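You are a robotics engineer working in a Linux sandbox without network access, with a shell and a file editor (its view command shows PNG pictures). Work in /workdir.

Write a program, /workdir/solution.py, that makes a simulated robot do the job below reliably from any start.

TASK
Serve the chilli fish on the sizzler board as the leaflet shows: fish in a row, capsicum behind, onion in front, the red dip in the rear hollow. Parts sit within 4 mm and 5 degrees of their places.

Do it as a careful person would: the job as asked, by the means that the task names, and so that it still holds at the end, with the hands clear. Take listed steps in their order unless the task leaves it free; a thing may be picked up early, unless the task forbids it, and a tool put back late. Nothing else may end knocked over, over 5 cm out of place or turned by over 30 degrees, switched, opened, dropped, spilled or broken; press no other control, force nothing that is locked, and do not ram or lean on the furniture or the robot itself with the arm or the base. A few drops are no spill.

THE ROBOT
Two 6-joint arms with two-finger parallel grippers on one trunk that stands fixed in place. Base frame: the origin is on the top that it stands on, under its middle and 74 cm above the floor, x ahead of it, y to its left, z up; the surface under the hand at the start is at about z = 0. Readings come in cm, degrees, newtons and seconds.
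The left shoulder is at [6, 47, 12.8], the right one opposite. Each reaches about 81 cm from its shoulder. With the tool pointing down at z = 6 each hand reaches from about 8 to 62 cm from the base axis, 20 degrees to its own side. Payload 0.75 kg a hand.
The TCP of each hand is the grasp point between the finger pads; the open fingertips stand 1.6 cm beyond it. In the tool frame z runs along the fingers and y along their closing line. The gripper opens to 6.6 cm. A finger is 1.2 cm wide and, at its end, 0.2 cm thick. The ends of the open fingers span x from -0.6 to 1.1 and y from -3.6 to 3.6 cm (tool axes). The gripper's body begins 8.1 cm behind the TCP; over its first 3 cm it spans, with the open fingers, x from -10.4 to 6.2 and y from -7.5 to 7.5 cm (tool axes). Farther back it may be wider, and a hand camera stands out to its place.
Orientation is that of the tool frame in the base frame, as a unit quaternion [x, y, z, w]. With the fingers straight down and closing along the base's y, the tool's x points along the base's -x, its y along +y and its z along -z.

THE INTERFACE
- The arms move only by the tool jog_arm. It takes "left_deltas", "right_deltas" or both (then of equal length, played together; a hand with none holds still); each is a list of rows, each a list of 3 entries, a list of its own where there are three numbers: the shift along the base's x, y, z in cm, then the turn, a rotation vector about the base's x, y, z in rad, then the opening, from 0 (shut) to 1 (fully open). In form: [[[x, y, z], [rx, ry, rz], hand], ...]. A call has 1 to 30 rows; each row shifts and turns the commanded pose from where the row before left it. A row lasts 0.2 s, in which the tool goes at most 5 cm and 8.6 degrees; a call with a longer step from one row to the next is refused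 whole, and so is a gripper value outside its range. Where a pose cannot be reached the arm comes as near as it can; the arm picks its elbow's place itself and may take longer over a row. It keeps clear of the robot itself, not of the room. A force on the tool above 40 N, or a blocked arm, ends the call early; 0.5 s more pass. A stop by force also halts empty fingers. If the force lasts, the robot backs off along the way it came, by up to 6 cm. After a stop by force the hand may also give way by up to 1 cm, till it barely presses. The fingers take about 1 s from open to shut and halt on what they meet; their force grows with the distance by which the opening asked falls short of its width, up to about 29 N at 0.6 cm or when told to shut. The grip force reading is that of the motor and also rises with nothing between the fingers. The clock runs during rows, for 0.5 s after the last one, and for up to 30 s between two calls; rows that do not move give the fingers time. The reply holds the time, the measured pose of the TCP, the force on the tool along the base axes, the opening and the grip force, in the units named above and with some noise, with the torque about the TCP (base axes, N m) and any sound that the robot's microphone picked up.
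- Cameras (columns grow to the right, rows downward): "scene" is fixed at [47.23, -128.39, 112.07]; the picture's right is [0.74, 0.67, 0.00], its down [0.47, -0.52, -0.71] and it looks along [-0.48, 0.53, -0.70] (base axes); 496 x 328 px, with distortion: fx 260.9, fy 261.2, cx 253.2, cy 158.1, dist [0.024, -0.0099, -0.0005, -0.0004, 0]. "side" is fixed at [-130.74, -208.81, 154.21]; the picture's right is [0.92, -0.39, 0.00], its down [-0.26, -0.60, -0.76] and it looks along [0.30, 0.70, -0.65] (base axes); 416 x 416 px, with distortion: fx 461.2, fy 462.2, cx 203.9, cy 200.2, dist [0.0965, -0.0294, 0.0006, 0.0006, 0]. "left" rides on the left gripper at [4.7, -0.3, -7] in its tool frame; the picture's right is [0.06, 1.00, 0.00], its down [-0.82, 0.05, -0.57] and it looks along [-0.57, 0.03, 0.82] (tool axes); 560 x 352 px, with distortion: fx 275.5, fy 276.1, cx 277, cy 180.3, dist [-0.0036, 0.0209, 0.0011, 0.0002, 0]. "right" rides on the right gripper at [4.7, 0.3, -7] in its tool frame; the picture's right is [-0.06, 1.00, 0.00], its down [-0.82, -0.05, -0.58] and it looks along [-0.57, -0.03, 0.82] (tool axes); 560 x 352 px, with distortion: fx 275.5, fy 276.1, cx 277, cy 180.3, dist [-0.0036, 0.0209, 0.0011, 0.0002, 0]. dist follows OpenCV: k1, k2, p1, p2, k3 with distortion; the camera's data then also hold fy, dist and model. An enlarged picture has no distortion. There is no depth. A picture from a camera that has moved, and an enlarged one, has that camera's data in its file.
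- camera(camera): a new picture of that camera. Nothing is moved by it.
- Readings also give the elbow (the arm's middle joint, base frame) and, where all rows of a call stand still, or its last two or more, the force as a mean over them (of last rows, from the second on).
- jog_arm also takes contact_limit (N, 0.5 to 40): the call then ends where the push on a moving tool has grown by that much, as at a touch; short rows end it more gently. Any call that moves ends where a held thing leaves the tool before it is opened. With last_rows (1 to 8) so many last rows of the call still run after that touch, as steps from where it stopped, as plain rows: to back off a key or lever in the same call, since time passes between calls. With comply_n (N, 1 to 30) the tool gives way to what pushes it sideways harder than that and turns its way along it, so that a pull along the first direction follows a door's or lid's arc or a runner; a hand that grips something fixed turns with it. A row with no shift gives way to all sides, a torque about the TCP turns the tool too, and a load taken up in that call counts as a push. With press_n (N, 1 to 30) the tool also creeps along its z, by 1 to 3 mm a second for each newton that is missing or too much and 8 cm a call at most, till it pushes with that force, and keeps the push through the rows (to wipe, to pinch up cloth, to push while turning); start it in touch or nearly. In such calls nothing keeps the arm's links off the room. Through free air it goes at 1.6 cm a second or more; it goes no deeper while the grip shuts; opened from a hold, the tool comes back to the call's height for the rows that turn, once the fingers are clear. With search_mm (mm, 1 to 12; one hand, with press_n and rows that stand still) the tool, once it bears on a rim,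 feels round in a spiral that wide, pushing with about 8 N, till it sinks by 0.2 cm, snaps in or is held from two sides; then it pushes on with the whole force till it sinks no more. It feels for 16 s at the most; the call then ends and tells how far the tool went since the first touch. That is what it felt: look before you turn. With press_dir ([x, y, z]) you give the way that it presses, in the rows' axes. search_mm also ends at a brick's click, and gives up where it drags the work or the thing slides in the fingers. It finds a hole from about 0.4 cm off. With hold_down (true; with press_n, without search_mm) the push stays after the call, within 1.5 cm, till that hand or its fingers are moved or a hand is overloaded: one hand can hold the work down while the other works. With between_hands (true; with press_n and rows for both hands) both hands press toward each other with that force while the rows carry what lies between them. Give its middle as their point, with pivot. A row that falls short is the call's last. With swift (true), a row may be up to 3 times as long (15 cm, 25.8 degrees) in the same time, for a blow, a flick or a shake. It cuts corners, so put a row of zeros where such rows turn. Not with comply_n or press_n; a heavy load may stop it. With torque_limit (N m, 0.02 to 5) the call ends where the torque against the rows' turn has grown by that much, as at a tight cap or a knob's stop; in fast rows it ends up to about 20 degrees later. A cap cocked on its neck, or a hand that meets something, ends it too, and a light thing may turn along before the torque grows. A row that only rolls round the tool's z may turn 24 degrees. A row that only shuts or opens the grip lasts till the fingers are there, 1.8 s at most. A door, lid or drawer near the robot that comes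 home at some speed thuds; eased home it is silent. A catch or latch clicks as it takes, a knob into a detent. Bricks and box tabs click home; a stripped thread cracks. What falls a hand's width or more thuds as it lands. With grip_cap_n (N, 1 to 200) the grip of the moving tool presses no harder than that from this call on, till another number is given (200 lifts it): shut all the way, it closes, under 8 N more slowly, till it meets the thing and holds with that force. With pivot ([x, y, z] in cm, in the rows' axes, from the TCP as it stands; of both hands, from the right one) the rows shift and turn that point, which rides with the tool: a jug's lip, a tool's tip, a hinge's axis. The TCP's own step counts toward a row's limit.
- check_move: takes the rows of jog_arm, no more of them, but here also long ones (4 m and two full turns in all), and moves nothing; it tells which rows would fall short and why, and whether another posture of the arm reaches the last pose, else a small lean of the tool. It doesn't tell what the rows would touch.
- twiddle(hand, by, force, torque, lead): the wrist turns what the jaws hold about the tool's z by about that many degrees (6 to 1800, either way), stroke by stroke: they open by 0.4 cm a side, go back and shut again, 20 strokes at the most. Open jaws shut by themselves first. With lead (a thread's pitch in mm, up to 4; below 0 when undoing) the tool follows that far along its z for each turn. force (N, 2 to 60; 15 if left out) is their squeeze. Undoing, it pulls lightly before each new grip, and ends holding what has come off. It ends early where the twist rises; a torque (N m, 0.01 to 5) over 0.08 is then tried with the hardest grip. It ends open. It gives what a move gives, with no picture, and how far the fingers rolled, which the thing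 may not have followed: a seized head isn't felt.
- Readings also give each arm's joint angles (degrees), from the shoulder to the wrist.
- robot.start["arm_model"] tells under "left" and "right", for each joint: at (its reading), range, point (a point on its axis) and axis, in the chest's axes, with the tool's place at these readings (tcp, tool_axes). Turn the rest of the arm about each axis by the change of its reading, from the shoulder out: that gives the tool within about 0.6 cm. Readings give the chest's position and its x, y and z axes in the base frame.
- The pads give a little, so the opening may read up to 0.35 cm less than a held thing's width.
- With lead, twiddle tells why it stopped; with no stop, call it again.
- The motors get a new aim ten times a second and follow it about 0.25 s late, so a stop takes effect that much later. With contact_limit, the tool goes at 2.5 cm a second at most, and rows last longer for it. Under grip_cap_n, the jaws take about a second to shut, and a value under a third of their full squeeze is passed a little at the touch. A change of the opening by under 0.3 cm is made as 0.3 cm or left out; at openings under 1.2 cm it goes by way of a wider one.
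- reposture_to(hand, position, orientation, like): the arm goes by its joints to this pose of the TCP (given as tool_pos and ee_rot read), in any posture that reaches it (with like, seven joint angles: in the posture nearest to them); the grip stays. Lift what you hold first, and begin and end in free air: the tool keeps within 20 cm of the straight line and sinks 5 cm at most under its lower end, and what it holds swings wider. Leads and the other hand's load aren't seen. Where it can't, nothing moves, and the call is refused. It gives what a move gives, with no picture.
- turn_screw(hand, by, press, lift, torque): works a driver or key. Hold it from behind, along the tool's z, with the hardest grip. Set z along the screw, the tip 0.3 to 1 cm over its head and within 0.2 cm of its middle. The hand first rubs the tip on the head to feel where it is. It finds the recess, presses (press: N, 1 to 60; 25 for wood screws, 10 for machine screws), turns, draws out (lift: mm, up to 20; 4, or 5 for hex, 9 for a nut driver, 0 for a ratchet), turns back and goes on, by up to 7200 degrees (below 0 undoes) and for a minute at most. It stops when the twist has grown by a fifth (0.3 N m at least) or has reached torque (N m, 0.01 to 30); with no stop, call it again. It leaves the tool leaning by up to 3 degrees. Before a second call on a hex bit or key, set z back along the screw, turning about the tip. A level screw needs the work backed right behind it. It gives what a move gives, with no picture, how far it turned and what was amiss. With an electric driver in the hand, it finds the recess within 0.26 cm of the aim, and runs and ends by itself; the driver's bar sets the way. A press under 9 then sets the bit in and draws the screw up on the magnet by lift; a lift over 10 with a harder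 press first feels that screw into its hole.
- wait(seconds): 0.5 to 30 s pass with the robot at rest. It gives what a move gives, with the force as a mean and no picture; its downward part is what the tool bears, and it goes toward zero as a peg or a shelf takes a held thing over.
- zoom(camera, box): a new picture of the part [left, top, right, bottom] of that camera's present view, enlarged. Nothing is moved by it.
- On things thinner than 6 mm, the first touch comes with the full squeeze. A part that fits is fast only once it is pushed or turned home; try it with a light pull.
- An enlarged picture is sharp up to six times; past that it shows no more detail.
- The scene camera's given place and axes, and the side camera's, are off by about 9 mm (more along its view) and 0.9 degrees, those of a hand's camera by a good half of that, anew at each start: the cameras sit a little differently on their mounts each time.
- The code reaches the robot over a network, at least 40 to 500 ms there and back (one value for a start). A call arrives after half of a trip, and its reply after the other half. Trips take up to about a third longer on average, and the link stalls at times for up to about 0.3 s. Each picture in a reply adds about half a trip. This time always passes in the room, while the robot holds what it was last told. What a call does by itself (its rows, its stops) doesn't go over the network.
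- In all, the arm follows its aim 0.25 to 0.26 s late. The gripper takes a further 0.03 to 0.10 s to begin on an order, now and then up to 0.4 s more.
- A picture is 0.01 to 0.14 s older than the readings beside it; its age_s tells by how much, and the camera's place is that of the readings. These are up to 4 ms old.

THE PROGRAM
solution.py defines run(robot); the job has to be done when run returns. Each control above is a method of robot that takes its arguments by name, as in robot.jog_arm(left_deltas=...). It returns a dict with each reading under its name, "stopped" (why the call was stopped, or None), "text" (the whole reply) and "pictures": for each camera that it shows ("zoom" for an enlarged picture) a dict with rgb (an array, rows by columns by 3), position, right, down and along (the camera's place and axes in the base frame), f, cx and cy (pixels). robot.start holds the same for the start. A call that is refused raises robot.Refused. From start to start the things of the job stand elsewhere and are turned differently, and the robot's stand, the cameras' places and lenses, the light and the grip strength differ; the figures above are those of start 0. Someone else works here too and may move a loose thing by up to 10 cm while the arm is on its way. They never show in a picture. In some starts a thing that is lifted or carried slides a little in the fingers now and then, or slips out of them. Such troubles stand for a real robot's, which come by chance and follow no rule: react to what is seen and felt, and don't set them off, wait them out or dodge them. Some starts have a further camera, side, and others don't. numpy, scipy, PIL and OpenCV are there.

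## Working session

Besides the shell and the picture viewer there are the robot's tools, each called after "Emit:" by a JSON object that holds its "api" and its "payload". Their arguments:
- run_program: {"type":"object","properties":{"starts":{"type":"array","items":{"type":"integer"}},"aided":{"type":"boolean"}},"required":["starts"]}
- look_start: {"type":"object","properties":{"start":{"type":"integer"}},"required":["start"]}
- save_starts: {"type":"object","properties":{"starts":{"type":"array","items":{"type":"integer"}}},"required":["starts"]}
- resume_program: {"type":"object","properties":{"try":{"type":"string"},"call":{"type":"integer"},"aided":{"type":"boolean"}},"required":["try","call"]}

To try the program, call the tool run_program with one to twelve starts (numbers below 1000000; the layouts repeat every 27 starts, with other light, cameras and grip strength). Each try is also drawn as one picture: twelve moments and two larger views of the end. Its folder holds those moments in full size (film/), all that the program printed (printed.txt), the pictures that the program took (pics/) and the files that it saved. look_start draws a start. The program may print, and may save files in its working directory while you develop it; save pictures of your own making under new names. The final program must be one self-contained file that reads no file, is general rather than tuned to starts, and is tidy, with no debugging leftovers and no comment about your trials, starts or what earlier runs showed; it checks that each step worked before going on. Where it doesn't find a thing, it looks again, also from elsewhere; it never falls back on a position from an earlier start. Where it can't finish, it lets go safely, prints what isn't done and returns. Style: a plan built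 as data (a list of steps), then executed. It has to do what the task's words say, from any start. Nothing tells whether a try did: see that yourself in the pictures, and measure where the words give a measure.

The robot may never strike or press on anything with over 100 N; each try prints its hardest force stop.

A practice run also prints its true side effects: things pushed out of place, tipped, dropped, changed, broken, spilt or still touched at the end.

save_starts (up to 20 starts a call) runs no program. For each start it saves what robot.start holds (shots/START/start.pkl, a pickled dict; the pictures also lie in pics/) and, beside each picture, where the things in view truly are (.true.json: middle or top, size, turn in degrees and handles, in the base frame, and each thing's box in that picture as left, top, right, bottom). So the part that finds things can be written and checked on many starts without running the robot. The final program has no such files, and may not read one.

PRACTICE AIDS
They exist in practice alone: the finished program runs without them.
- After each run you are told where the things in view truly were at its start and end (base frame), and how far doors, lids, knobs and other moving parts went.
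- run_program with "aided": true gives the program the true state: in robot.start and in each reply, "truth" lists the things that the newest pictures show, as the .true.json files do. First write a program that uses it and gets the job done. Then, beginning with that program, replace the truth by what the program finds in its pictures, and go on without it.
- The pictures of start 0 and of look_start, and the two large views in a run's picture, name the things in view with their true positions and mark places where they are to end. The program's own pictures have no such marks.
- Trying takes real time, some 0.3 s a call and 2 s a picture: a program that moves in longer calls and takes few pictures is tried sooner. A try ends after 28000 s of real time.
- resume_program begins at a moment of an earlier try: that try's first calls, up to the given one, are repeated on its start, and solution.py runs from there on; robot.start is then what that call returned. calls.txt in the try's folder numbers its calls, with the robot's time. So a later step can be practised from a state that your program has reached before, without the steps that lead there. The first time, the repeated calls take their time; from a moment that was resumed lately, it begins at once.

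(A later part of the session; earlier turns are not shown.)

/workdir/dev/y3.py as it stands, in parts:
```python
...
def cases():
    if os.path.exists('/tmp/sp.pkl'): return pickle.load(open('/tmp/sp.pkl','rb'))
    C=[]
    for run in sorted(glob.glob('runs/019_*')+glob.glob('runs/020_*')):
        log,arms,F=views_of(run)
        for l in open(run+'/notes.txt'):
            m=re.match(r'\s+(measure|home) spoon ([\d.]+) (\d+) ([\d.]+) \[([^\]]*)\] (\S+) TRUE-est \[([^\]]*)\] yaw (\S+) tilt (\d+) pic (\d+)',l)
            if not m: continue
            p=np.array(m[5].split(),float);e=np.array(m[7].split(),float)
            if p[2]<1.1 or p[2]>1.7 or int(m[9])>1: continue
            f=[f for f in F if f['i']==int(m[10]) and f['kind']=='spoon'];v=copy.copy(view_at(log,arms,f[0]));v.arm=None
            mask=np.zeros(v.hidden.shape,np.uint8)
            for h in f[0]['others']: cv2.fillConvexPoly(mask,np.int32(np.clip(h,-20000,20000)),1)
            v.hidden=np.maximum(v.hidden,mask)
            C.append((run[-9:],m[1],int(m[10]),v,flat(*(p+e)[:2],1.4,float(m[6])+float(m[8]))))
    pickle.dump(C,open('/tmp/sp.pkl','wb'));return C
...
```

Emit:
{"api": "run_program", "payload": {"starts": [30,32,40,41,42,46,47,49,50,61], "aided": true}}

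```text
start 30: the program ran to its end; ended at 2460 s after 1484 calls; force stops 0; side effects: none; picture: runs/021_start30/film.png
truly, at the start (base frame, cm): wooden sizzler board middle [36.2, 8.1, 1.0], turned -89.0 degrees; black sizzler dish middle [37.4, 48.6, 1.4], turned -4.0 degrees; glazed chilli fish piece middle [27.0, -18.3, 1.6], turned -10.0 degrees; glazed chilli fish piece middle [27.2, -24.7, 1.6], turned 15.0 degrees; glazed chilli fish piece middle [27.0, -31.3, 1.6], turned -20.0 degrees; glazed chilli fish piece middle [34.3, -16.8, 1.6], turned 33.0 degrees; glazed chilli fish piece middle [34.5, -25.0, 1.6], turned -5.0 degrees; capsicum chunk middle [41.0, -18.0, 1.3], turned -75.0 degrees; capsicum chunk middle [42.3, -27.2, 1.3], turned -147.0 degrees; red onion chunk middle [50.0, -17.6, 1.3], turned -81.0 degrees; red onion chunk middle [48.8, -25.0, 1.3], turned 90.0 degrees; glass of chilli dip middle [46.4, 36.5, 2.1], turned -94.0 degrees; glass of soy dip middle [37.4, 37.1, 2.1], turned -94.0 degrees; lime half middle [28.2, 37.7, 1.5], turned -94.0 degrees; black handled serving spoon middle [42.0, -33.3, 1.1], turned -180.0 degrees; white food tray middle [37.5, -25.5, 0.7], turned -90.0 degrees
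truly, at the end (base frame, cm): wooden sizzler board middle [36.5, 8.0, 1.0], turned -88.0 degrees; black sizzler dish middle [39.1, 12.7, 2.4], turned -88.0 degrees; glazed chilli fish piece middle [39.3, 4.5, 3.1], turned 3.0 degrees; glazed chilli fish piece middle [39.1, 8.6, 3.1], turned 4.0 degrees; capsicum chunk middle [43.1, 8.4, 2.8], turned -88.0 degrees; red onion chunk middle [35.2, 8.1, 2.8], turned -88.0 degrees; glass of chilli dip middle [43.8, -5.6, 3.1], turned 42.0 degrees; glass of soy dip middle [36.7, -5.8, 3.1], turned 42.0 degrees; lime half middle [29.8, -6.1, 2.5], turned 47.0 degrees; black handled serving spoon middle [28.3, 12.6, 2.1], turned -87.0 degrees; grey serving tray middle [37.2, 45.0, 0.7], turned -94.0 degrees; yellow napkin middle [36.1, -51.0, 0.6], its own corners [[28.7, -50.8, 0.1], [18.4, -60.4, 0.2], [37.1, -44.7, 0.2], [55.5, -44.3, 0.9]], 54% lying open; white food tray middle [37.5, -25.5, 0.7], turned -90.0 degrees

start 32: the program ran to its end; ended at 1843 s after 960 calls; force stops 0; side effects: none; picture: runs/021_start32/film.png
truly, at the start (base frame, cm): wooden sizzler board middle [36.1, 8.1, 1.0], turned -87.0 degrees; black sizzler dish middle [38.2, 49.4, 1.4], turned -10.0 degrees; glazed chilli fish piece middle [28.4, -21.1, 1.6], turned -11.0 degrees; glazed chilli fish piece middle [28.5, -27.5, 1.6], turned 14.0 degrees; glazed chilli fish piece middle [28.2, -34.1, 1.6], turned -21.0 degrees; glazed chilli fish piece middle [35.7, -21.4, 1.6], turned 9.0 degrees; glazed chilli fish piece middle [35.8, -27.9, 1.6], turned -6.0 degrees; capsicum chunk middle [42.4, -21.0, 1.3], turned -76.0 degrees; capsicum chunk middle [42.3, -27.5, 1.3], turned -101.0 degrees; red onion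 chunk middle [48.9, -21.1, 1.3], turned -76.0 degrees; red onion chunk middle [48.8, -27.6, 1.3], turned -101.0 degrees; glass of chilli dip middle [45.9, 36.5, 2.1], turned -100.0 degrees; glass of soy dip middle [37.1, 38.0, 2.1], turned -100.0 degrees; lime half middle [27.9, 39.6, 1.5], turned -100.0 degrees; black handled serving spoon middle [43.2, -36.3, 1.1], turned 179.0 degrees; white food tray middle [38.8, -28.5, 0.7], turned -91.0 degrees
truly, at the end (base frame, cm): wooden sizzler board middle [36.4, 8.1, 1.0], turned -87.0 degrees; black sizzler dish middle [38.8, 12.7, 2.4], turned -86.0 degrees; glazed chilli fish piece middle [38.6, 17.0, 3.1], turned 3.0 degrees; glazed chilli fish piece middle [39.3, 4.8, 3.1], turned 2.0 degrees; glazed chilli fish piece middle [39.1, 8.7, 3.1], turned 3.0 degrees; glazed chilli fish piece middle [38.3, 20.8, 3.1], turned 4.0 degrees; glazed chilli fish piece middle [38.8, 12.7, 3.1], turned 3.0 degrees; capsicum chunk middle [42.5, 17.6, 2.8], turned -87.0 degrees; capsicum chunk middle [42.9, 8.5, 2.8], turned -87.0 degrees; red onion chunk middle [34.4, 16.8, 2.8], turned -86.0 degrees; red onion chunk middle [35.1, 8.0, 2.8], turned -87.0 degrees; glass of chilli dip middle [44.1, -5.3, 3.1], turned 48.0 degrees; glass of soy dip middle [37.1, -5.7, 3.1], turned 3.0 degrees; lime half middle [30.1, -6.0, 2.5], turned 39.0 degrees; black handled serving spoon middle [28.4, 12.3, 2.1], turned -87.0 degrees; grey serving tray middle [37.6, 45.9, 0.7], turned -100.0 degrees

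start 40: the program ran to its end; ended at 1251 s after 786 calls; force stops 0; side effects: none; picture: runs/021_start40/film.png
truly, at the start (base frame, cm): wooden sizzler board middle [30.8, -2.3, 1.0], turned -84.0 degrees; black sizzler dish middle [32.6, 38.3, 1.4], turned -9.0 degrees; glazed chilli fish piece middle [22.0, -28.3, 1.6], turned -10.0 degrees; glazed chilli fish piece middle [22.2, -34.7, 1.6], turned 15.0 degrees; glazed chilli fish piece middle [22.0, -41.3, 1.6], turned -20.0 degrees; glazed chilli fish piece middle [29.3, -26.8, 1.6], turned -101.0 degrees; glazed chilli fish piece middle [29.5, -35.0, 1.6], turned -5.0 degrees; capsicum chunk middle [36.4, -26.6, 1.3], turned -138.0 degrees; capsicum chunk middle [35.5, -37.8, 1.3], turned 141.0 degrees; red onion chunk middle [42.5, -28.0, 1.3], turned -75.0 degrees; red onion chunk middle [42.2, -37.2, 1.3], turned -86.0 degrees; glass of chilli dip middle [40.6, 25.4, 2.1], turned -99.0 degrees; glass of soy dip middle [31.7, 26.8, 2.1], turned -99.0 degrees; black handled serving spoon middle [37.0, -43.3, 1.1], turned -180.0 degrees; white food tray middle [32.5, -35.5, 0.7], turned -90.0 degrees; sizzler leaflet middle [58.5, -2.0, 13.3], turned -90.0 degrees
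truly, at the end (base frame, cm): wooden sizzler board middle [30.8, -2.3, 1.0], turned -84.0 degrees; black sizzler dish middle [32.9, 2.4, 2.4], turned -85.0 degrees; glazed chilli fish piece middle [32.6, 6.6, 3.1], turned 4.0 degrees; glazed chilli fish piece middle [32.9, 2.5, 3.1], turned 5.0 degrees; glazed chilli fish piece middle [33.8, -5.6, 3.1], turned 5.0 degrees; glazed chilli fish piece middle [33.3, -1.7, 3.1], turned 4.0 degrees; glazed chilli fish piece middle [32.0, 10.7, 3.1], turned 6.0 degrees; capsicum chunk middle [36.6, 7.2, 2.8], turned -84.0 degrees; capsicum chunk middle [37.6, -1.5, 2.8], turned -86.0 degrees; red onion chunk middle [28.4, 6.5, 2.8], turned -85.0 degrees; red onion chunk middle [29.4, -2.4, 2.8], turned -85.0 degrees; glass of chilli dip middle [39.1, -15.1, 3.1], turned -171.0 degrees; glass of soy dip middle [32.1, -15.9, 3.1], turned 173.0 degrees; lime half middle [25.1, -16.8, 2.5], turned -33.0 degrees; black handled serving spoon middle [22.5, 1.8, 2.1], turned -84.0 degrees; white food tray middle [32.5, -35.5, 0.7], turned -90.0 degrees

start 41: the program ran to its end; ended at 1708 s after 899 calls; force stops 0; side effects: none; picture: runs/021_start41/film.png
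truly, at the start (base frame, cm): wooden sizzler board middle [35.5, 8.8, 1.0], turned -88.0 degrees; black sizzler dish middle [37.5, 45.1, 1.4], turned 0.0 degrees; glazed chilli fish piece middle [27.2, -20.4, 1.6], turned -7.0 degrees; glazed chilli fish piece middle [27.7, -26.8, 1.6], turned 18.0 degrees; glazed chilli fish piece middle [27.8, -33.4, 1.6], turned -17.0 degrees; glazed chilli fish piece middle [34.5, -20.3, 1.6], turned 13.0 degrees; glazed chilli fish piece middle [35.0, -26.8, 1.6], turned -2.0 degrees; capsicum chunk middle [40.9, -20.6, 1.3], turned -85.0 degrees; capsicum chunk middle [41.5, -26.0, 1.3], turned -97.0 degrees; red onion chunk middle [49.7, -19.7, 1.3], turned -113.0 degrees; red onion chunk middle [48.0, -25.6, 1.3], turned -97.0 degrees; glass of chilli dip middle [47.3, 33.6, 2.1], turned -90.0 degrees; glass of soy dip middle [38.3, 33.6, 2.1], turned -90.0 degrees; lime half middle [29.0, 33.6, 1.5], turned -90.0 degrees; black handled serving spoon middle [42.9, -34.7, 1.1], turned -177.0 degrees; white food tray middle [38.1, -27.1, 0.7], turned -87.0 degrees
truly, at the end (base frame, cm): wooden sizzler board middle [35.6, 8.7, 1.0], turned -89.0 degrees; black sizzler dish middle [38.1, 13.2, 2.4], turned -88.0 degrees; glazed chilli fish piece middle [38.0, 17.3, 3.1], turned 4.0 degrees; glazed chilli fish piece middle [38.2, 9.4, 3.1], turned 2.0 degrees; glazed chilli fish piece middle [38.3, 5.2, 3.1], turned 1.0 degrees; glazed chilli fish piece middle [37.8, 21.3, 3.1], turned 3.0 degrees; glazed chilli fish piece middle [38.0, 13.1, 3.1], turned 2.0 degrees; red onion chunk middle [34.3, 8.6, 2.8], turned -88.0 degrees; glass of chilli dip middle [42.9, -5.0, 3.1], turned 28.0 degrees; glass of soy dip middle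 [35.7, -5.2, 3.1], turned -112.0 degrees; lime half middle [28.8, -5.5, 2.5], turned -127.0 degrees; black handled serving spoon middle [27.8, 13.2, 2.1], turned -89.0 degrees; grey serving tray middle [37.5, 41.5, 0.7], turned -90.0 degrees; yellow napkin middle [36.1, -51.0, 0.6], its own corners [[28.6, -50.8, 0.1], [18.4, -60.4, 0.2], [37.1, -44.8, 0.2], [55.5, -44.3, 0.9]], 54% lying open; white food tray middle [38.1, -27.1, 0.7], turned -87.0 degrees

start 42: the program ran to its end; ended at 1490 s after 858 calls; force stops 0; side effects: none; picture: runs/021_start42/film.png
truly, at the start (base frame, cm): wooden sizzler board middle [35.6, 13.5, 1.0], turned -91.0 degrees; black sizzler dish middle [38.2, 54.9, 1.4], turned -3.0 degrees; glazed chilli fish piece middle [27.2, -16.0, 1.6], turned -12.0 degrees; glazed chilli fish piece middle [27.2, -22.4, 1.6], turned 13.0 degrees; glazed chilli fish piece middle [26.9, -29.0, 1.6], turned -22.0 degrees; glazed chilli fish piece middle [34.5, -16.4, 1.6], turned 8.0 degrees; glazed chilli fish piece middle [35.6, -22.2, 1.6], turned -106.0 degrees; capsicum chunk middle [40.2, -13.5, 1.3], turned -108.0 degrees; capsicum chunk middle [41.0, -22.6, 1.3], turned -102.0 degrees; red onion chunk middle [47.7, -16.3, 1.3], turned -77.0 degrees; red onion chunk middle [47.5, -22.8, 1.3], turned -102.0 degrees; glass of chilli dip middle [47.4, 42.9, 2.1], turned -93.0 degrees; glass of soy dip middle [38.4, 43.4, 2.1], turned -93.0 degrees; lime half middle [29.1, 43.8, 1.5], turned -93.0 degrees; black handled serving spoon middle [41.8, -31.4, 1.1], turned 178.0 degrees; white food tray middle [37.5, -23.5, 0.7], turned -92.0 degrees
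truly, at the end (base frame, cm): wooden sizzler board middle [35.6, 13.5, 1.0], turned -91.0 degrees; black sizzler dish middle [38.4, 17.8, 2.4], turned -91.0 degrees; glazed chilli fish piece middle [38.5, 26.1, 3.1], turned -2.0 degrees; glazed chilli fish piece middle [38.5, 13.8, 3.1], turned 0.0 degrees; glazed chilli fish piece middle [38.1, 9.7, 3.1], turned -2.0 degrees; glazed chilli fish piece middle [38.6, 21.9, 3.1], turned 0.0 degrees; glazed chilli fish piece middle [38.6, 17.8, 3.1], turned -1.0 degrees; capsicum chunk middle [42.6, 22.2, 2.8], turned -91.0 degrees; capsicum chunk middle [42.3, 13.2, 2.8], turned -91.0 degrees; red onion chunk middle [34.4, 22.5, 2.8], turned -91.0 degrees; red onion chunk middle [34.2, 13.5, 2.8], turned -92.0 degrees; glass of chilli dip middle [42.2, -0.6, 3.1], turned -77.0 degrees; glass of soy dip middle [35.1, -0.4, 3.1], turned -31.0 degrees; lime half middle [28.3, 0.0, 2.5], turned 75.0 degrees; black handled serving spoon middle [28.1, 18.6, 2.1], turned -91.0 degrees; yellow napkin middle [36.1, -46.0, 0.6], its own corners [[28.6, -45.8, 0.1], [18.4, -55.4, 0.2], [37.1, -39.8, 0.2], [55.5, -39.3, 0.9]], 54% lying open

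start 46: the program ran to its end; ended at 1578 s after 853 calls; force stops 0; side effects: none; picture: runs/021_start46/film.png
truly, at the start (base frame, cm): wooden sizzler board middle [34.8, 3.5, 1.0], turned -88.0 degrees; black sizzler dish middle [37.5, 40.1, 1.4], turned 0.0 degrees; glazed chilli fish piece middle [26.8, -20.6, 1.6], turned -54.0 degrees; glazed chilli fish piece middle [41.5, -22.9, 1.6], turned -63.0 degrees; glazed chilli fish piece middle [26.9, -35.4, 1.6], turned -19.0 degrees; glazed chilli fish piece middle [49.8, -29.6, 1.6], turned 107.0 degrees; glazed chilli fish piece middle [33.8, -30.4, 1.6], turned -31.0 degrees; capsicum chunk middle [36.2, -44.2, 0.9], turned 0.0 degrees; red onion chunk middle [48.1, -20.6, 1.3], turned 41.0 degrees; red onion chunk middle [40.3, -29.5, 1.3], turned -168.0 degrees; glass of chilli dip middle [47.3, 28.6, 2.1], turned -90.0 degrees; glass of soy dip middle [38.3, 28.6, 2.1], turned -90.0 degrees; lime half middle [29.0, 28.6, 1.5], turned -90.0 degrees; black handled serving spoon middle [42.0, -37.2, 1.1], turned -179.0 degrees; white food tray middle [37.4, -29.5, 0.7], turned -89.0 degrees; sizzler leaflet middle [64.1, 3.7, 13.3], turned -91.0 degrees
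truly, at the end (base frame, cm): wooden sizzler board middle [34.8, 3.5, 1.0], turned -88.0 degrees; black sizzler dish middle [37.3, 8.1, 2.5], turned -89.0 degrees; glazed chilli fish piece middle [37.6, -0.1, 3.2], turned 1.0 degrees; glazed chilli fish piece middle [37.1, 16.1, 3.2], turned 1.0 degrees; glazed chilli fish piece middle [37.3, 8.1, 3.2], turned 1.0 degrees; glazed chilli fish piece middle [37.4, 4.0, 3.2], turned 0.0 degrees; glazed chilli fish piece middle [37.2, 12.3, 3.2], turned 0.0 degrees; capsicum chunk middle [41.1, 12.8, 2.8], turned -90.0 degrees; capsicum chunk middle [41.5, 3.9, 2.8], turned -89.0 degrees; red onion chunk middle [33.4, 3.7, 2.8], turned -89.0 degrees; red onion chunk middle [33.1, 12.3, 2.8], turned -89.0 degrees; glass of chilli dip middle [42.3, -9.9, 3.1], turned -105.0 degrees; glass of soy dip middle [35.2, -10.4, 3.1], turned -26.0 degrees; lime half middle [28.3, -10.7, 2.5], turned 55.0 degrees; black handled serving spoon middle [27.0, 8.0, 2.1], turned -87.0 degrees; grey serving tray middle [37.5, 36.5, 0.7], turned -90.0 degrees

start 47: the program ran to its end; ended at 1293 s after 805 calls; force stops 0; side effects: none; picture: runs/021_start47/film.png
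truly, at the start (base frame, cm): wooden sizzler board middle [29.3, -0.5, 1.0], turned -91.0 degrees; black sizzler dish middle [32.0, 35.8, 1.4], turned 2.0 degrees; glazed chilli fish piece middle [22.3, -32.4, 1.6], turned -12.0 degrees; glazed chilli fish piece middle [22.2, -38.8, 1.6], turned 13.0 degrees; glazed chilli fish piece middle [21.8, -45.3, 1.6], turned -22.0 degrees; glazed chilli fish piece middle [29.7, -34.0, 1.6], turned -170.0 degrees; glazed chilli fish piece middle [29.5, -39.4, 1.6], turned -7.0 degrees; capsicum chunk middle [36.3, -32.6, 1.3], turned -77.0 degrees; capsicum chunk middle [36.0, -39.1, 1.3], turned -102.0 degrees; red onion chunk middle [43.3, -31.6, 1.3], turned -160.0 degrees; red onion chunk middle [43.4, -41.2, 1.3], turned -74.0 degrees; glass of chilli dip middle [42.2, 24.6, 2.1], turned -88.0 degrees; glass of soy dip middle [33.2, 24.3, 2.1], turned -88.0 degrees; lime half middle [23.9, 24.0, 1.5], turned -88.0 degrees; black handled serving spoon middle [36.7, -48.0, 1.1], turned 178.0 degrees; white food tray middle [32.5, -40.0, 0.7], turned -92.0 degrees
truly, at the end (base frame, cm): wooden sizzler board middle [29.3, -0.5, 1.0], turned -91.0 degrees; black sizzler dish middle [32.1, 4.0, 2.4], turned -91.0 degrees; glazed chilli fish piece middle [32.1, 4.0, 3.1], turned -2.0 degrees; glazed chilli fish piece middle [32.0, -0.2, 3.1], turned -1.0 degrees; glazed chilli fish piece middle [31.9, -4.2, 3.1], turned -1.0 degrees; glazed chilli fish piece middle [32.2, 12.2, 3.1], turned -3.0 degrees; glazed chilli fish piece middle [32.0, 8.0, 3.1], turned -1.0 degrees; capsicum chunk middle [36.1, 8.5, 2.8], turned -91.0 degrees; capsicum chunk middle [36.1, -0.6, 2.8], turned -91.0 degrees; red onion chunk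 middle [28.0, -0.6, 2.8], turned -91.0 degrees; red onion chunk middle [28.0, 8.3, 2.8], turned -91.0 degrees; glass of chilli dip middle [35.9, -14.4, 3.1], turned -179.0 degrees; glass of soy dip middle [28.8, -14.2, 3.1], turned -23.0 degrees; lime half middle [22.0, -14.2, 2.5], turned 18.0 degrees; black handled serving spoon middle [21.6, 4.3, 2.1], turned -91.0 degrees; white food tray middle [32.5, -40.0, 0.7], turned -92.0 degrees

start 49: the program ran to its end; ended at 5563 s after 3366 calls; force stops 0; side effects: none; picture: runs/021_start49/film.png
truly, at the start (base frame, cm): wooden sizzler board middle [34.3, 8.1, 1.0], turned -92.0 degrees; black sizzler dish middle [37.5, 45.1, 1.4], turned 0.0 degrees; glazed chilli fish piece middle [26.5, -21.8, 1.6], turned -11.0 degrees; glazed chilli fish piece middle [26.5, -28.2, 1.6], turned 14.0 degrees; glazed chilli fish piece middle [27.3, -36.3, 1.6], turned -37.0 degrees; glazed chilli fish piece middle [33.8, -22.2, 1.6], turned 9.0 degrees; glazed chilli fish piece middle [33.8, -28.7, 1.6], turned -6.0 degrees; capsicum chunk middle [40.5, -21.8, 1.3], turned -76.0 degrees; capsicum chunk middle [41.5, -30.0, 1.3], turned 140.0 degrees; red onion chunk middle [47.0, -22.0, 1.3], turned -76.0 degrees; red onion chunk middle [46.8, -28.5, 1.3], turned -101.0 degrees; glass of chilli dip middle [47.3, 33.6, 2.1], turned -90.0 degrees; glass of soy dip middle [38.3, 33.6, 2.1], turned -90.0 degrees; lime half middle [29.0, 33.6, 1.5], turned -90.0 degrees; black handled serving spoon middle [41.2, -37.1, 1.1], turned 179.0 degrees; white food tray middle [36.8, -29.3, 0.7], turned -91.0 degrees
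truly, at the end (base frame, cm): wooden sizzler board middle [34.6, 8.0, 1.0], turned -92.0 degrees; black sizzler dish middle [37.5, 12.4, 2.4], turned -92.0 degrees; glazed chilli fish piece middle [37.5, 16.5, 3.1], turned -3.0 degrees; glazed chilli fish piece middle [37.1, 8.4, 3.1], turned -6.0 degrees; glazed chilli fish piece middle [37.0, 4.4, 3.1], turned -4.0 degrees; glazed chilli fish piece middle [37.8, 20.5, 3.1], turned -2.0 degrees; glazed chilli fish piece middle [37.4, 12.2, 3.1], turned -2.0 degrees; capsicum chunk middle [41.5, 16.8, 2.8], turned -92.0 degrees; capsicum chunk middle [41.3, 7.8, 2.8], turned -92.0 degrees; red onion chunk middle [33.6, 17.1, 2.8], turned -93.0 degrees; red onion chunk middle [33.2, 7.9, 2.8], turned -93.0 degrees; glass of chilli dip middle [40.8, -6.1, 3.1], turned 28.0 degrees; glass of soy dip middle [34.0, -5.8, 3.1], turned -11.0 degrees; lime half middle [27.2, -5.8, 2.5], turned 72.0 degrees; black handled serving spoon middle [27.1, 13.0, 2.1], turned -92.0 degrees; grey serving tray middle [37.5, 41.5, 0.7], turned -90.0 degrees
Not done: lime on the board at (13.8, -7.0): the lime is not where it was

start 50: the program ran to its end; ended at 3251 s after 1904 calls; force stops 0; side effects: none; picture: runs/021_start50/film.png
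truly, at the start (base frame, cm): wooden sizzler board middle [35.0, 3.7, 1.0], turned -95.0 degrees; black sizzler dish middle [38.2, 42.6, 1.4], turned 2.0 degrees; glazed chilli fish piece middle [27.0, -23.3, 1.6], turned -10.0 degrees; glazed chilli fish piece middle [27.2, -29.7, 1.6], turned 15.0 degrees; glazed chilli fish piece middle [26.9, -40.0, 1.6], turned -174.0 degrees; glazed chilli fish piece middle [34.5, -22.8, 1.6], turned 126.0 degrees; glazed chilli fish piece middle [36.9, -29.6, 1.6], turned 156.0 degrees; capsicum chunk middle [41.0, -23.0, 1.3], turned -75.0 degrees; capsicum chunk middle [49.2, -33.1, 1.3], turned 82.0 degrees; red onion chunk middle [49.8, -21.0, 1.3], turned 158.0 degrees; red onion chunk middle [46.4, -26.9, 1.3], turned -94.0 degrees; glass of chilli dip middle [48.3, 31.4, 2.1], turned -88.0 degrees; glass of soy dip middle [39.3, 31.1, 2.1], turned -88.0 degrees; lime half middle [30.0, 30.8, 1.5], turned -88.0 degrees; black handled serving spoon middle [42.0, -38.3, 1.1], turned -180.0 degrees; white food tray middle [37.5, -30.5, 0.7], turned -90.0 degrees
truly, at the end (base frame, cm): wooden sizzler board middle [35.2, 3.6, 1.0], turned -95.0 degrees; black sizzler dish middle [38.3, 7.8, 2.4], turned -95.0 degrees; glazed chilli fish piece middle [38.9, 16.1, 3.1], turned -5.0 degrees; glazed chilli fish piece middle [37.8, -0.4, 3.1], turned -6.0 degrees; glazed chilli fish piece middle [26.9, 47.0, 1.6], turned -32.0 degrees; glazed chilli fish piece middle [38.7, 11.9, 3.1], turned -5.0 degrees; glazed chilli fish piece middle [38.4, 7.8, 3.1], turned -5.0 degrees; capsicum chunk middle [42.7, 12.0, 2.8], turned -95.0 degrees; capsicum chunk middle [42.0, 3.0, 2.8], turned -94.0 degrees; red onion chunk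 middle [33.9, 3.7, 2.8], turned -95.0 degrees; red onion chunk middle [34.7, 12.6, 2.8], turned -96.0 degrees; glass of chilli dip middle [40.8, -10.7, 3.1], turned -138.0 degrees; glass of soy dip middle [33.9, -10.0, 3.1], turned 23.0 degrees; lime half middle [27.0, -9.5, 2.5], turned -34.0 degrees; black handled serving spoon middle [27.8, 9.1, 2.1], turned -95.0 degrees; grey serving tray middle [38.8, 38.9, 0.7], turned -88.0 degrees
Not done: fish on the dish at (4.1, 0.0): the fish cannot be brought to its place

start 61: the program ran to its end; ended at 3488 s after 1866 calls; force stops 0; side effects: none; picture: runs/021_start61/film.png
truly, at the start (base frame, cm): wooden sizzler board middle [35.9, -1.6, 1.0], turned -92.0 degrees; black sizzler dish middle [36.6, 36.8, 1.4], turned 1.0 degrees; glazed chilli fish piece middle [27.1, -26.0, 1.6], turned -50.0 degrees; glazed chilli fish piece middle [27.2, -34.7, 1.6], turned 15.0 degrees; glazed chilli fish piece middle [27.3, -44.6, 1.6], turned 166.0 degrees; glazed chilli fish piece middle [34.3, -28.5, 1.6], turned 10.0 degrees; glazed chilli fish piece middle [33.5, -37.6, 1.6], turned 83.0 degrees; capsicum chunk middle [40.7, -31.2, 1.3], turned 8.0 degrees; capsicum chunk middle [42.7, -49.1, 0.9], turned -116.0 degrees; red onion chunk middle [49.4, -31.1, 1.3], turned 59.0 degrees; red onion chunk middle [49.7, -38.2, 1.3], turned -15.0 degrees; glass of chilli dip middle [46.6, 25.5, 2.1], turned -89.0 degrees; glass of soy dip middle [37.6, 25.3, 2.1], turned -89.0 degrees; lime half middle [28.3, 25.1, 1.5], turned -89.0 degrees; black handled serving spoon middle [42.0, -43.3, 1.1], turned -180.0 degrees; white food tray middle [37.5, -35.5, 0.7], turned -90.0 degrees
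truly, at the end (base frame, cm): wooden sizzler board middle [36.0, -1.6, 1.0], turned -92.0 degrees; black sizzler dish middle [38.9, 2.9, 2.4], turned -93.0 degrees; glazed chilli fish piece middle [38.5, -5.2, 3.1], turned -4.0 degrees; glazed chilli fish piece middle [39.1, 6.9, 3.1], turned -3.0 degrees; glazed chilli fish piece middle [38.9, -1.2, 3.1], turned -4.0 degrees; glazed chilli fish piece middle [39.1, 11.1, 3.1], turned -3.0 degrees; glazed chilli fish piece middle [38.9, 2.9, 3.1], turned -4.0 degrees; capsicum chunk middle [43.0, 7.0, 2.8], turned -93.0 degrees; capsicum chunk middle [42.7, -1.7, 2.8], turned -93.0 degrees; red onion chunk middle [35.1, 7.6, 2.8], turned -93.0 degrees; red onion chunk middle [34.6, -1.5, 2.8], turned -93.0 degrees; glass of chilli dip middle [42.3, -15.8, 3.1], turned -149.0 degrees; glass of soy dip middle [35.3, -15.2, 3.1], turned 135.0 degrees; lime half middle [28.2, -15.1, 2.5], turned -8.0 degrees; black handled serving spoon middle [28.6, 3.5, 2.1], turned -92.0 degrees; white food tray middle [37.5, -35.5, 0.7], turned -90.0 degrees
```

```bash
cd /workdir; grep -nE "TROUBLE|GO FAILED|CRASH|examine|UNSERVE" runs/021_*/notes.txt | sed -E 's/runs\/021_start//; s/\/notes.txt//; s/the (left|right) arm was stopped \(stopped in//; s/: the held.*/ SLIP/' | cut -c1-150; grep -h FINAL runs/021_*/notes.txt
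```

```text
30:248:TROUBLE fish the fish is not where it was
30:364:UNSERVE fish 0.89 1.57
30:523:TROUBLE capsicum the capsicum is not where it was
30:669:   examine soy dip best 0.78 tilt 5 upright 0.78 [36.81 37.69  0.44] TRUE-est [ 0.26 -0.08 -0.04] yaw -123.7 tilt 0 pic 833
30:841:TROUBLE fish the dish is not where it was
30:965:UNSERVE fish 0.57 3.15
32:86:TROUBLE dish  row 2 (left hand) SLIP
32:103:   examine fish best 0.86 tilt 2 upright 0.86 [ 38.77 -22.58   0.37] TRUE-est [ 0.06 -0.14  0.01] yaw -0.4 tilt 0 pic 168
32:278:GO FAILED 379 [ 0.04  0.06  0.06  0.22 -0.02  0.45] [ 29.02 -27.61   3.94] [-1.4 -1.6 -2.9] 0.0 [ 20.31   1.   134.68  42.33  51.52  67.  ]
32:279:TROUBLE fish  row 3 (right hand) SLIP
40:244:TROUBLE capsicum the capsicum is not where it was
40:487:GO FAILED 614 [ 0.16 -0.11  0.07  0.   -0.22  0.22] [22.57 -0.82  7.82] [ 0.9  0.6 -1.8] 0.047016605326094994 [ 69.51  24.56  85.52   3.99  60.
40:488:TROUBLE spoon  row 7 (right hand) SLIP
40:517:GO FAILED 657 [ 0.04  0.2  -0.32  0.41 -0.05 -0.02] [22.52 -1.86  7.46] [ 1.1 -0.9 -1.3] 0.25765961937761817 [ 71.16  35.68  65.94   0.4   77.2
40:518:TROUBLE spoon  row 7 (left hand) SLIP
41:551:   examine soy dip best 0.76 tilt 9 upright 0.76 [37.87 33.27  0.58] TRUE-est [-0.4  -0.07 -0.16] yaw -64.4 tilt 0 pic 668
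42:561:   examine soy dip best 0.77 tilt 2 upright 0.77 [38.78 43.62  0.52] TRUE-est [ 0.2  -0.04 -0.12] yaw -93.8 tilt 0 pic 698
46:120:TROUBLE fish the fish is not where it was
47:208:GO FAILED 276 [-0.04 -0.16 -2.23 -0.04 -0.3   0.05] [ 22.27 -44.58   2.76] [-0.4 -0.1  1.5] 0.8747963833949517 [ 23.31 -14.62 145.44 -11.83  66
47:209:TROUBLE fish the right hand does not get where it should
47:235:GO FAILED 316 [-0.06 -0.1  -2.05  0.11 -0.05  0.09] [ 22.2  -44.77   2.96] [-0.9  1.   0.7] 0.9550729678567653 [ 23.1  -14.63 145.58 -12.1   65
47:236:TROUBLE fish the right hand does not get where it should
49:289:TROUBLE fish the fish is not where it was
49:766:TROUBLE dish  row 3 (left hand) SLIP
49:905:GO FAILED 1089 [ 0.2   0.1   0.13  0.05 -0.5  -0.3 ] [38.3  18.5   4.97] [-1.5  2.5  5.4] 0.0 [ 31.21  14.73 112.59  38.88  44.74  90.86]
49:906:TROUBLE fish  row 8 (left hand) SLIP
49:947:   examine fish best 0.57 tilt 63 upright 0.00 [37.19 16.04  3.65] TRUE-est [ 0.08 -0.06 -0.1 ] yaw 17.4 tilt 66 pic 1150
49:958:TROUBLE fish the fingers did not close on the fish as they should
49:1006:   examine fish best 0.73 tilt 137 upright 0.48 [39.86 16.52  4.59] TRUE-est [ 0.13 -0.05 -0.18] yaw 99.2 tilt 140 pic 1221
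49:1034:   examine fish best 0.68 tilt 149 upright 0.43 [27.45 -0.48  4.48] TRUE-est [ 0.02 -0.18  0.07] yaw 98.3 tilt 151 pic 1251
49:1061:   examine fish best 0.80 tilt 93 upright 0.49 [ 35.66 -22.27   2.04] TRUE-est [ 0.09  0.18 -0.18] yaw -3.6 tilt 87 pic 1283
49:1245:TROUBLE fish the fish is not where it was
49:1288:   examine fish best 0.74 tilt 34 upright 0.00 [37.47 17.11  2.96] TRUE-est [ 0.13 -0.13 -0.17] yaw 1.4 tilt 31 pic 1568
49:1299:GO FAILED 1581 [-0.12  0.12 -0.27  0.32  0.17  0.1 ] [38.21 16.95  6.99] [-0.5 -0.1 -0.7] 0.0 [ 45.58  23.76  87.04  -3.54  73.   -42.26]
49:1300:TROUBLE fish  row 4 (left hand) SLIP
49:1366:   examine fish best 0.68 tilt 77 upright 0.45 [37.06  8.88  3.32] TRUE-est [ 0.07  0.09 -0.18] yaw 12.8 tilt 74 pic 1676
49:1438:TROUBLE fish the fish is not where it was
49:1548:   examine fish best 0.71 tilt 78 upright 0.49 [37.75  7.7   3.14] TRUE-est [0.03 0.08 0.03] yaw -1.8 tilt 79 pic 1933
49:1628:TROUBLE fish the fish is not where it was
49:1664:   examine fish best 0.69 tilt 37 upright 0.49 [37.39  4.8   2.91] TRUE-est [ 0.12 -0.02  0.02] yaw 1.0 tilt 41 pic 2091
49:1783:UNSERVE fish 0.58 1.61
49:1802:TROUBLE onion the fingers do not get down beside the onion
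49:1836:   examine fish best 0.70 tilt 34 upright 0.43 [37.21  5.1   2.92] TRUE-est [ 0.06  0.02 -0.13] yaw 0.9 tilt 32 pic 2322
49:1847:GO FAILED 2336 [-0.1   0.1  -0.04  0.4   0.41  0.16] [37.9   5.68  7.04] [ 1.2 -1.2 -1.8] 0.016202942194943653 [ 52.48  34.15  69.91   2.83  7
49:1848:TROUBLE fish  row 4 (left hand) SLIP
49:1882:   examine fish best 0.67 tilt 31 upright 0.00 [37.34  5.08  2.91] TRUE-est [ 0.06  0.02 -0.16] yaw 0.9 tilt 30 pic 2396
49:1893:GO FAILED 2409 [ 0.03 -0.18 -0.25  0.09  0.22 -0.4 ] [38.14  4.91  7.12] [ 1.4 -1.9 -1.1] 0.0 [ 52.44  35.23  67.43   2.9   73.94 -43.35]
49:1894:TROUBLE fish  row 4 (left hand) SLIP
49:1928:   examine fish best 0.72 tilt 29 upright 0.45 [37.57  5.06  2.85] TRUE-est [ 0.07  0.04 -0.22] yaw 1.7 tilt 27 pic 2469
49:1939:TROUBLE fish the fingers did not close on the fish as they should
49:1982:   examine fish best 0.61 tilt 47 upright 0.00 [36.99  4.19  3.28] TRUE-est [ 0.08 -0.01 -0.11] yaw 0.9 tilt 51 pic 2540
49:2108:UNSERVE fish 0.88 1.50
49:2179:TROUBLE lime the lime is not where it was
49:2209:   examine lime best 0.32 tilt 45 upright 0.00 [34.1  19.03  3.  ] TRUE-est [ -6.59 -24.92  -1.27] yaw -15.0 tilt 1 pic 2844
49:2210:TROUBLE lime it cannot be made out how the lime lies
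49:2241:   examine lime best 0.31 tilt 50 upright 0.26 [39.76 20.83  1.25] TRUE-est [-12.3  -25.86   0.55] yaw -6.7 tilt 1 pic 2904
49:2242:TROUBLE lime it cannot be made out how the lime lies
49:2273:TROUBLE lime the lime is not where it was
49:2303:TROUBLE lime the lime is not where it was
49:2333:TROUBLE lime the lime is not where it was
49:2363:TROUBLE lime the lime is not where it was
49:2393:   examine lime best 0.42 tilt 7 upright 0.42 [35.53 20.01  0.02] TRUE-est [ -7.31 -25.62   1.39] yaw 81.0 tilt 1 pic 3206
49:2394:TROUBLE lime it cannot be made out how the lime lies
49:2425:   examine lime best 0.37 tilt 9 upright 0.37 [35.62 19.76  0.11] TRUE-est [ -7.31 -25.36   1.31] yaw 76.7 tilt 1 pic 3266
49:2426:TROUBLE lime it cannot be made out how the lime lies
49:2457:TROUBLE lime the lime is not where it was
50:243:TROUBLE fish the fish is not where it was
50:780:TROUBLE dish  row 3 (left hand) SLIP
50:881:UNSERVE fish 0.62 1.82
50:942:TROUBLE fish the fish is not where it was
50:962:   examine fish best 0.54 tilt 45 upright 0.32 [36.6   4.07  3.33] TRUE-est [-0.01  0.16 -0.19] yaw -2.3 tilt 50 pic 1221
50:973:GO FAILED 1237 [-0.04  0.04 -0.19  0.38  0.27 -0.18] [37.4   4.22  7.25] [-1.2  0.7 -2.1] 0.0 [ 52.86  35.25  67.27   3.23  72.11 -30.47]
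50:974:TROUBLE fish  row 4 (left hand) SLIP
50:996:   examine fish best 0.50 tilt 49 upright 0.00 [36.51  4.33  3.48] TRUE-est [ 0.02  0.   -0.27] yaw 1.4 tilt 50 pic 1272
50:1007:TROUBLE fish the fingers did not close on the fish as they should
50:1027:   examine fish best 0.58 tilt 39 upright 0.31 [36.87  4.23  3.08] TRUE-est [-0.09 -0.   -0.03] yaw -1.8 tilt 42 pic 1318
50:1038:GO FAILED 1332 [-0.03 -0.16 -0.2   0.12  0.34 -0.19] [37.65  4.6   6.93] [-0.6  0.4 -1.1] 0.0 [ 52.6   35.02  68.23   2.78  71.69 -26.25]
50:1039:TROUBLE fish  row 4 (left hand) SLIP
50:1059:   examine fish best 0.56 tilt 42 upright 0.33 [36.79  4.34  3.19] TRUE-est [-0.02 -0.03 -0.09] yaw -1.0 tilt 45 pic 1367
50:1070:TROUBLE fish the fingers did not close on the fish as they should
50:1090:   examine fish best 0.61 tilt 40 upright 0.32 [37.03  4.37  3.08] TRUE-est [-0.02 -0.06 -0.11] yaw 1.5 tilt 40 pic 1416
50:1129:TROUBLE fish the fish does not lie in the fingers as it should
50:1168:TROUBLE fish the fish cannot be brought to its place
61:87:TROUBLE dish  row 4 (left hand) SLIP
61:115:GO FAILED 182 [-0.12  0.01 -0.99 -0.55  0.73  0.08] [31.13  3.76 10.01] [-0.5 -0.1 -2.9] 0.11545203971627638 [ 69.8   40.37  53.59 -18.89  75.2
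61:116:TROUBLE dish  row 3 (right hand) SLIP
61:179:   examine fish best 0.89 tilt 1 upright 0.89 [ 26.23 -38.41   0.39] TRUE-est [-0.11  0.04 -0.02] yaw 0.2 tilt 0 pic 293
61:379:TROUBLE onion the board is not where it was
61:762:TROUBLE fish the fish is not where it was
61:852:TROUBLE fish the fish does not lie in the fingers as it should
61:964:GO FAILED 1295 [ 0.28  0.07  0.37 -0.43 -0.29  0.15] [38.79  0.34  4.6 ] [0.4 2.1 3.7] 0.0 [ 49.05  34.76  79.81  26.5   46.03 123.35]
61:965:TROUBLE fish  row 5 (left hand) SLIP
61:987:   examine fish best 0.61 tilt 40 upright 0.38 [37.78 -2.11  3.26] TRUE-est [-0.02  0.13 -0.09] yaw -9.3 tilt 43 pic 1330
61:1171:GO FAILED 1592 [ 0.07 -0.18 -0.03 -0.52  0.03 -0.01] [34.18  7.57  3.93] [-0.1 -1.   2.7] 0.0 [  58.89   28.37   86.85  -11.85   59.71 -113.89
61:1172:TROUBLE onion  row 5 (left hand) SLIP
61:1310:UNSERVE fish 0.88 2.68
FINAL di(-0.1 0.2 0.0|0|0) fi(0.1 -0.1 0.0|1|0) fi(0.2 -0.1 0.0|0|0) fi(0.1 -0.1 0.0|1|0) fi(-0.0 -0.1 0.0|2|0) fi(0.0 -0.1 0.0|1|0) ca(0.1 -0.1 0.0|-1|0) ca(-0.1 -0.3 0.0|0|0) on(0.1 -0.0 0.0|-1|0) on(-0.0 0.0 0.0|0|0) so(-0.0 -0.1 0.0|0|0) ch(0.0 0.0 0.0|0|0) sp(-0.1 -0.2 0.0|1|0) li(0.1 -0.2 0.0|0|0) t=2459 spent 49 cpu 112
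FINAL di(0.0 0.0 0.0|1|0) fi(0.1 0.1 0.0|0|0) fi(-0.2 0.1 0.0|-1|0) fi(0.0 0.0 0.0|-1|0) fi(-0.1 0.0 0.0|-1|0) fi(-0.3 -0.1 0.0|-2|0) ca(-0.1 -0.1 0.0|-1|0) ca(-0.0 -0.3 0.0|-1|0) on(0.1 -0.0 0.0|0|0) on(-0.1 0.1 0.0|-1|0) so(0.0 0.2 0.0|0|0) ch(-0.0 0.2 0.0|0|0) sp(0.2 0.0 0.0|0|0) li(-0.0 -0.0 0.0|0|0) t=1843 spent 31 cpu 73
FINAL di(0.0 -0.0 0.0|-1|0) fi(-0.1 -0.2 0.0|1|0) fi(-0.1 0.1 0.0|-1|0) fi(-0.1 0.0 0.0|0|0) fi(0.0 0.0 0.0|-1|0) fi(-0.2 0.2 0.0|0|0) ca(0.0 0.0 0.0|1|0) ca(-0.2 0.2 0.0|-1|0) on(0.0 -0.0 0.0|0|0) on(-0.0 0.2 0.0|0|0) so(-0.1 0.1 0.0|0|0) ch(-0.2 0.1 0.0|0|0) sp(-0.1 -0.0 0.0|0|0) li(0.0 -0.2 0.0|0|0) t=1250 spent 30 cpu 57
FINAL di(0.0 -0.0 0.0|1|0) fi(0.1 -0.0 0.0|1|0) fi(-0.0 0.0 0.0|2|0) fi(0.1 -0.1 0.0|0|0) fi(-0.3 -0.0 0.0|0|0) fi(-0.2 -0.1 0.0|-1|0) ca(-0.2 -0.1 0.0|-1|0) ca(-0.1 0.2 0.0|-1|0) on(-0.0 0.2 0.0|0|0) on(-0.0 0.1 0.0|0|0) so(0.1 0.1 0.0|0|0) ch(0.0 0.3 0.0|0|0) sp(0.2 0.1 0.0|0|0) li(0.3 -0.0 -0.1|0|3) t=1707 spent 24 cpu 68
FINAL di(0.2 0.1 0.0|0|0) fi(-0.1 -0.0 0.0|-1|0) fi(-0.0 0.1 0.0|1|0) fi(-0.0 0.2 0.0|0|0) fi(-0.1 0.2 0.0|1|0) fi(-0.1 -0.2 0.0|-1|0) ca(0.0 0.0 0.0|0|0) ca(0.0 -0.1 0.0|0|0) on(-0.1 0.0 0.0|0|0) on(-0.1 -0.0 0.0|-1|0) so(0.1 -0.1 0.0|0|0) ch(0.2 0.0 0.0|0|0) sp(-0.2 0.2 0.0|0|0) li(-0.2 -0.1 0.0|0|0) t=1489 spent 23 cpu 63
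FINAL di(-0.0 0.1 0.0|-1|0) fi(0.2 -0.1 0.0|0|1) fi(-0.1 -0.0 0.0|-1|1) fi(0.0 0.0 0.0|0|1) fi(0.0 0.0 0.0|-1|1) fi(0.0 0.2 0.0|0|1) ca(-0.1 -0.2 0.1|-1|0) ca(-0.2 0.0 0.1|0|0) on(0.2 -0.0 0.0|0|0) on(-0.2 0.1 0.0|0|0) so(0.1 0.1 0.0|0|0) ch(-0.1 0.2 0.0|0|0) sp(0.0 0.2 0.0|1|0) li(0.2 0.0 0.0|0|0) t=1577 spent 26 cpu 75
FINAL di(-0.0 0.1 0.0|0|0) fi(-0.0 -0.0 0.0|-2|0) fi(0.1 -0.2 0.0|0|0) fi(0.0 0.0 0.0|-1|0) fi(0.1 -0.0 0.0|0|0) fi(0.0 -0.1 0.0|0|0) ca(-0.1 -0.2 0.0|0|0) ca(0.0 -0.0 0.0|0|0) on(0.3 -0.1 0.0|0|0) on(0.2 0.1 0.0|0|0) so(-0.1 -0.1 0.0|0|0) ch(-0.0 0.0 0.0|0|0) sp(0.1 0.0 0.0|0|0) li(0.0 -0.1 0.0|0|0) t=1292 spent 28 cpu 61
FINAL di(0.0 0.1 0.0|0|0) fi(0.1 0.0 0.0|0|0) fi(0.0 -0.1 0.0|-1|0) fi(0.2 -0.1 0.0|0|0) fi(-0.1 -0.3 0.0|-4|0) fi(-0.2 -0.2 0.0|-2|0) ca(-0.0 -0.3 0.0|0|0) ca(-0.0 -0.1 0.0|0|0) on(-0.1 0.0 0.0|-1|0) on(0.1 -0.0 0.0|-1|0) so(0.0 0.1 0.0|0|0) ch(0.1 -0.1 0.0|0|0) sp(0.1 0.1 0.0|0|0) li(0.2 0.1 0.0|0|1) t=5563 spent 134 cpu 305
FINAL di(0.0 0.1 0.0|0|0) fi(-0.1 -0.1 0.0|0|0) fi(-0.0 0.0 0.0|0|0) fi(-0.0 0.1 0.0|0|0) fi(-0.1 -0.5 1.7|1|33) fi(0.0 0.2 0.0|-1|0) ca(-0.1 -0.1 0.0|0|0) ca(-0.0 0.0 0.0|1|0) on(0.0 0.1 0.0|-1|0) on(-0.0 0.1 0.0|0|0) so(-0.1 0.1 0.0|0|0) ch(-0.0 0.0 0.0|0|0) sp(-0.0 -0.1 0.0|0|0) li(-0.0 -0.0 0.0|0|0) t=3250 spent 76 cpu 158
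FINAL di(-0.1 0.1 0.0|-1|0) fi(0.0 -0.2 0.0|0|0) fi(0.1 -0.0 0.0|0|0) fi(0.0 -0.0 0.0|-1|0) fi(-0.0 0.2 0.0|-1|0) fi(-0.1 0.0 0.0|-1|0) ca(0.2 -0.2 0.0|0|0) ca(-0.1 -0.1 0.0|0|0) on(0.0 0.1 0.0|0|0) on(0.1 0.0 0.0|0|0) so(-0.2 -0.0 0.0|0|0) ch(0.2 -0.0 0.0|0|0) sp(-0.0 0.2 0.0|0|0) li(-0.0 -0.3 0.0|0|0) t=3487 spent 68 cpu 141
```

```bash
cd /workdir && for s in 49 50; do echo == $s; grep -nE "^(CHECK|LEG|ROUND|TROUBLE|UNSERVE|SURVEY)" runs/021_start$s/notes.txt | sed -E 's/ +/ /g;s/\[ /[/g;s/ \]/]/g; s/the (left|right) arm was stopped \(stopped in//; s/: the held.*/ SLIP/' | awk -F: '$1<960' | grep -vE "LEG .*(0.70 tip xx)" | cut -c1-150 | grep -E "dish|ROUND|UNSERVE|TROUBLE| 0.70 tip|^(7[0-9][0-9]|8[0-9][0-9]|9[0-9][0-9]):"; done
```

```text
== 49
1:ROUND
42:CHECK dish 0 32.62 92.0 t=77 far
43:LEG left [0. 6.75 1.3] 0.70 tip 0.64 lean -4 cost 7.2 [37.73 45.63] -> [37.81 13.01 1.4] -91 tilt 0
80:CHECK dish 1 0.28 0.3 t=170 (0.2 0.2 0.0|0|0)
81:LEG left [0. -6.75 1.3] 0.70 tip 0.59 lean 0 cost 6.2 [37.82 12.77] -> [37.71 13.03 1.4] -91 tilt 0
103:CHECK dish 2 0.20 0.4 t=216 (0.1 0.1 0.0|0|0)
289:TROUBLE fish the fish is not where it was
701:CHECK spoon 2 0.16 0.2 t=1365 (0.1 0.1 0.0|0|0)
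704:CHECK lime 0 39.08 78.0 t=1367 far
705:LEG left [0. 0. 1.9] 4.05 tip 1.20 lean 10 cost 5.7 [29.3 33.98] -> [27.77 -5.07 1.4] 148 tilt 0
728:CHECK lime 1 0.17 -120.0 t=1419 (0.1 -0.1 0.0|0|0)
729:ROUND
732:CHECK dish 0 0.42 0.2 t=1430 (0.4 0.2 0.0|0|0)
733:LEG left [0. -6.75 1.3] 0.70 tip 0.59 lean 0 cost 6.2 [37.92 12.62] -> [37.77 13.01 1.4] -91 tilt 0
755:CHECK dish 1 0.37 0.3 t=1476 (-0.1 0.3 0.0|0|0)
756:LEG left [0. -6.75 1.3] 0.70 tip 0.59 lean 0 cost 6.2 [38.13 13.1] -> [37.77 13.01 1.4] -91 tilt 0
766:TROUBLE dish  row 3 (left hand) SLIP
807:SURVEY, missing []
812:CHECK dish 0 0.20 0.0 t=1604 (-0.1 0.2 0.0|0|0)
815:CHECK fish 0 3.78 -7.8 t=1607 far
816:LEG left [0. 0.08 1.3] 3.30 tip 1.00 lean 0 cost 17.9 [42.13 21.] -> [27.6 49.4 0.4] 0 tilt 0
838:CHECK fish 1 30.14 3.1 t=1646 far
839:LEG left [0. 0.7 1.3] 4.55 tip 0.70 lean 29 cost 9.9 [27.74 49.35] -> [38.35 21.13 1.9] -1 tilt 0
862:CHECK fish 2 0.10 -1.8 t=1696 (0.2 0.0 0.0|0|0)
865:CHECK fish 0 1.70 -2.6 t=1697 (-0.1 1.6 0.0|-3|0)
866:LEG left [0.6 0.08 1.3] 3.30 tip 1.10 lean 10 cost 30.8 [39.95 17.11] -> [27.6 49.4 0.4] -89 tilt 0
888:CHECK fish 1 34.00 -86.9 t=1738 far
889:LEG left [0. 0.7 1.7] 4.55 tip 1.75 lean 29 cost 21.9 [27.6 49.32] -> [38.26 17.03 1.9] -1 tilt 0
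906:TROUBLE fish  row 8 (left hand) SLIP
944:SURVEY, missing []
948:CHECK fish 0 0.61 52.4 t=1872 (0.7 -0.1 -0.7|54|66)
949:LEG left [0.22 0.27 2.46] 4.45 tip 2.31 lean 14 cost 6.4 [38.19 16.42] -> [27.63 47.72 1.2] 0 tilt 45
958:TROUBLE fish the fingers did not close on the fish as they should
== 50
1:ROUND
40:CHECK dish 0 34.66 96.7 t=78 far
41:LEG left [0. 6.75 1.3] 0.70 tip 0.73 lean 14 cost 9.4 [37.89 42.96] -> [38.05 8.3 1.4] -94 tilt 0
81:CHECK dish 1 0.23 -1.0 t=175 (-0.1 0.2 0.0|-1|0)
243:TROUBLE fish the fish is not where it was
711:CHECK spoon 2 0.13 0.3 t=1532 (0.1 -0.0 0.0|0|0)
714:CHECK lime 0 40.41 125.4 t=1535 far
715:LEG left [0. 0. 1.9] 4.05 tip 1.20 lean 10 cost 6.9 [29.95 31.08] -> [26.98 -9.22 1.4] 85 tilt 0
738:CHECK lime 1 0.07 -180.0 t=1577 (0.2 -0.0 0.0|0|0)
739:ROUND
746:CHECK dish 0 0.32 -0.6 t=1597 (-0.2 0.2 0.0|0|0)
747:LEG left [0. -6.75 1.3] 0.70 tip 0.59 lean 0 cost 6.2 [38.18 8.49] -> [37.9 8.32 1.4] -94 tilt 0
769:CHECK dish 1 0.43 0.0 t=1646 (0.2 0.3 0.0|0|0)
770:LEG left [0. -6.75 1.3] 0.70 tip 0.59 lean 0 cost 6.2 [38.3 8.17] -> [37.9 8.32 1.4] -94 tilt 0
780:TROUBLE dish  row 3 (left hand) SLIP
799:SURVEY, missing []
802:CHECK dish 0 0.05 -0.8 t=1728 (0.1 0.0 0.0|0|0)
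805:CHECK fish 0 4.16 -6.5 t=1732 far
806:LEG left [0. 0.08 1.7] 3.30 tip 1.55 lean 10 cost 10.9 [42.81 15.96] -> [38.69 16.48 1.9] -4 tilt 0
828:CHECK fish 1 0.15 -0.3 t=1769 (-0.0 -0.0 0.0|-1|0)
831:CHECK fish 0 1.74 3.7 t=1770 (0.2 1.8 0.0|4|0)
832:LEG left [0.6 0.08 1.3] 3.30 tip 1.00 lean 0 cost 10.6 [40.07 12.07] -> [38.36 12.39 1.9] -4 tilt 0
854:CHECK fish 1 0.22 0.5 t=1821 (-0.0 -0.2 -0.6|10|44)
857:CHECK fish 0 4.10 -9.9 t=1824 far
858:LEG left [-0.6 0.08 1.3] 3.30 tip 1.00 lean 0 cost 10.7 [42.11 7.92] -> [38.03 8.31 1.9] -4 tilt 0
880:CHECK fish 1 0.05 1.3 t=1869 (-0.1 -0.1 0.0|1|0)
881:UNSERVE fish 0.62 1.82
888:CHECK fish 0 0.33 0.5 t=1886 (-0.2 -0.1 -0.5|7|41)
889:LEG left [0. 0.08 1.3] 3.30 tip 1.00 lean 0 cost 18.0 [38.21 12.69] -> [38.36 12.39 1.9] -4 tilt 0
912:CHECK fish 1 0.16 1.8 t=1944 (0.2 -0.0 -0.5|6|38)
915:CHECK fish 0 1.77 -1.6 t=1946 (-0.0 1.8 0.0|-2|0)
916:LEG left [0.6 0.08 1.7] 3.30 tip 1.66 lean -20 cost 14.4 [39.47 4.09] -> [37.7 4.22 1.9] -4 tilt 0
942:TROUBLE fish the fish is not where it was
959:SURVEY, missing []
```

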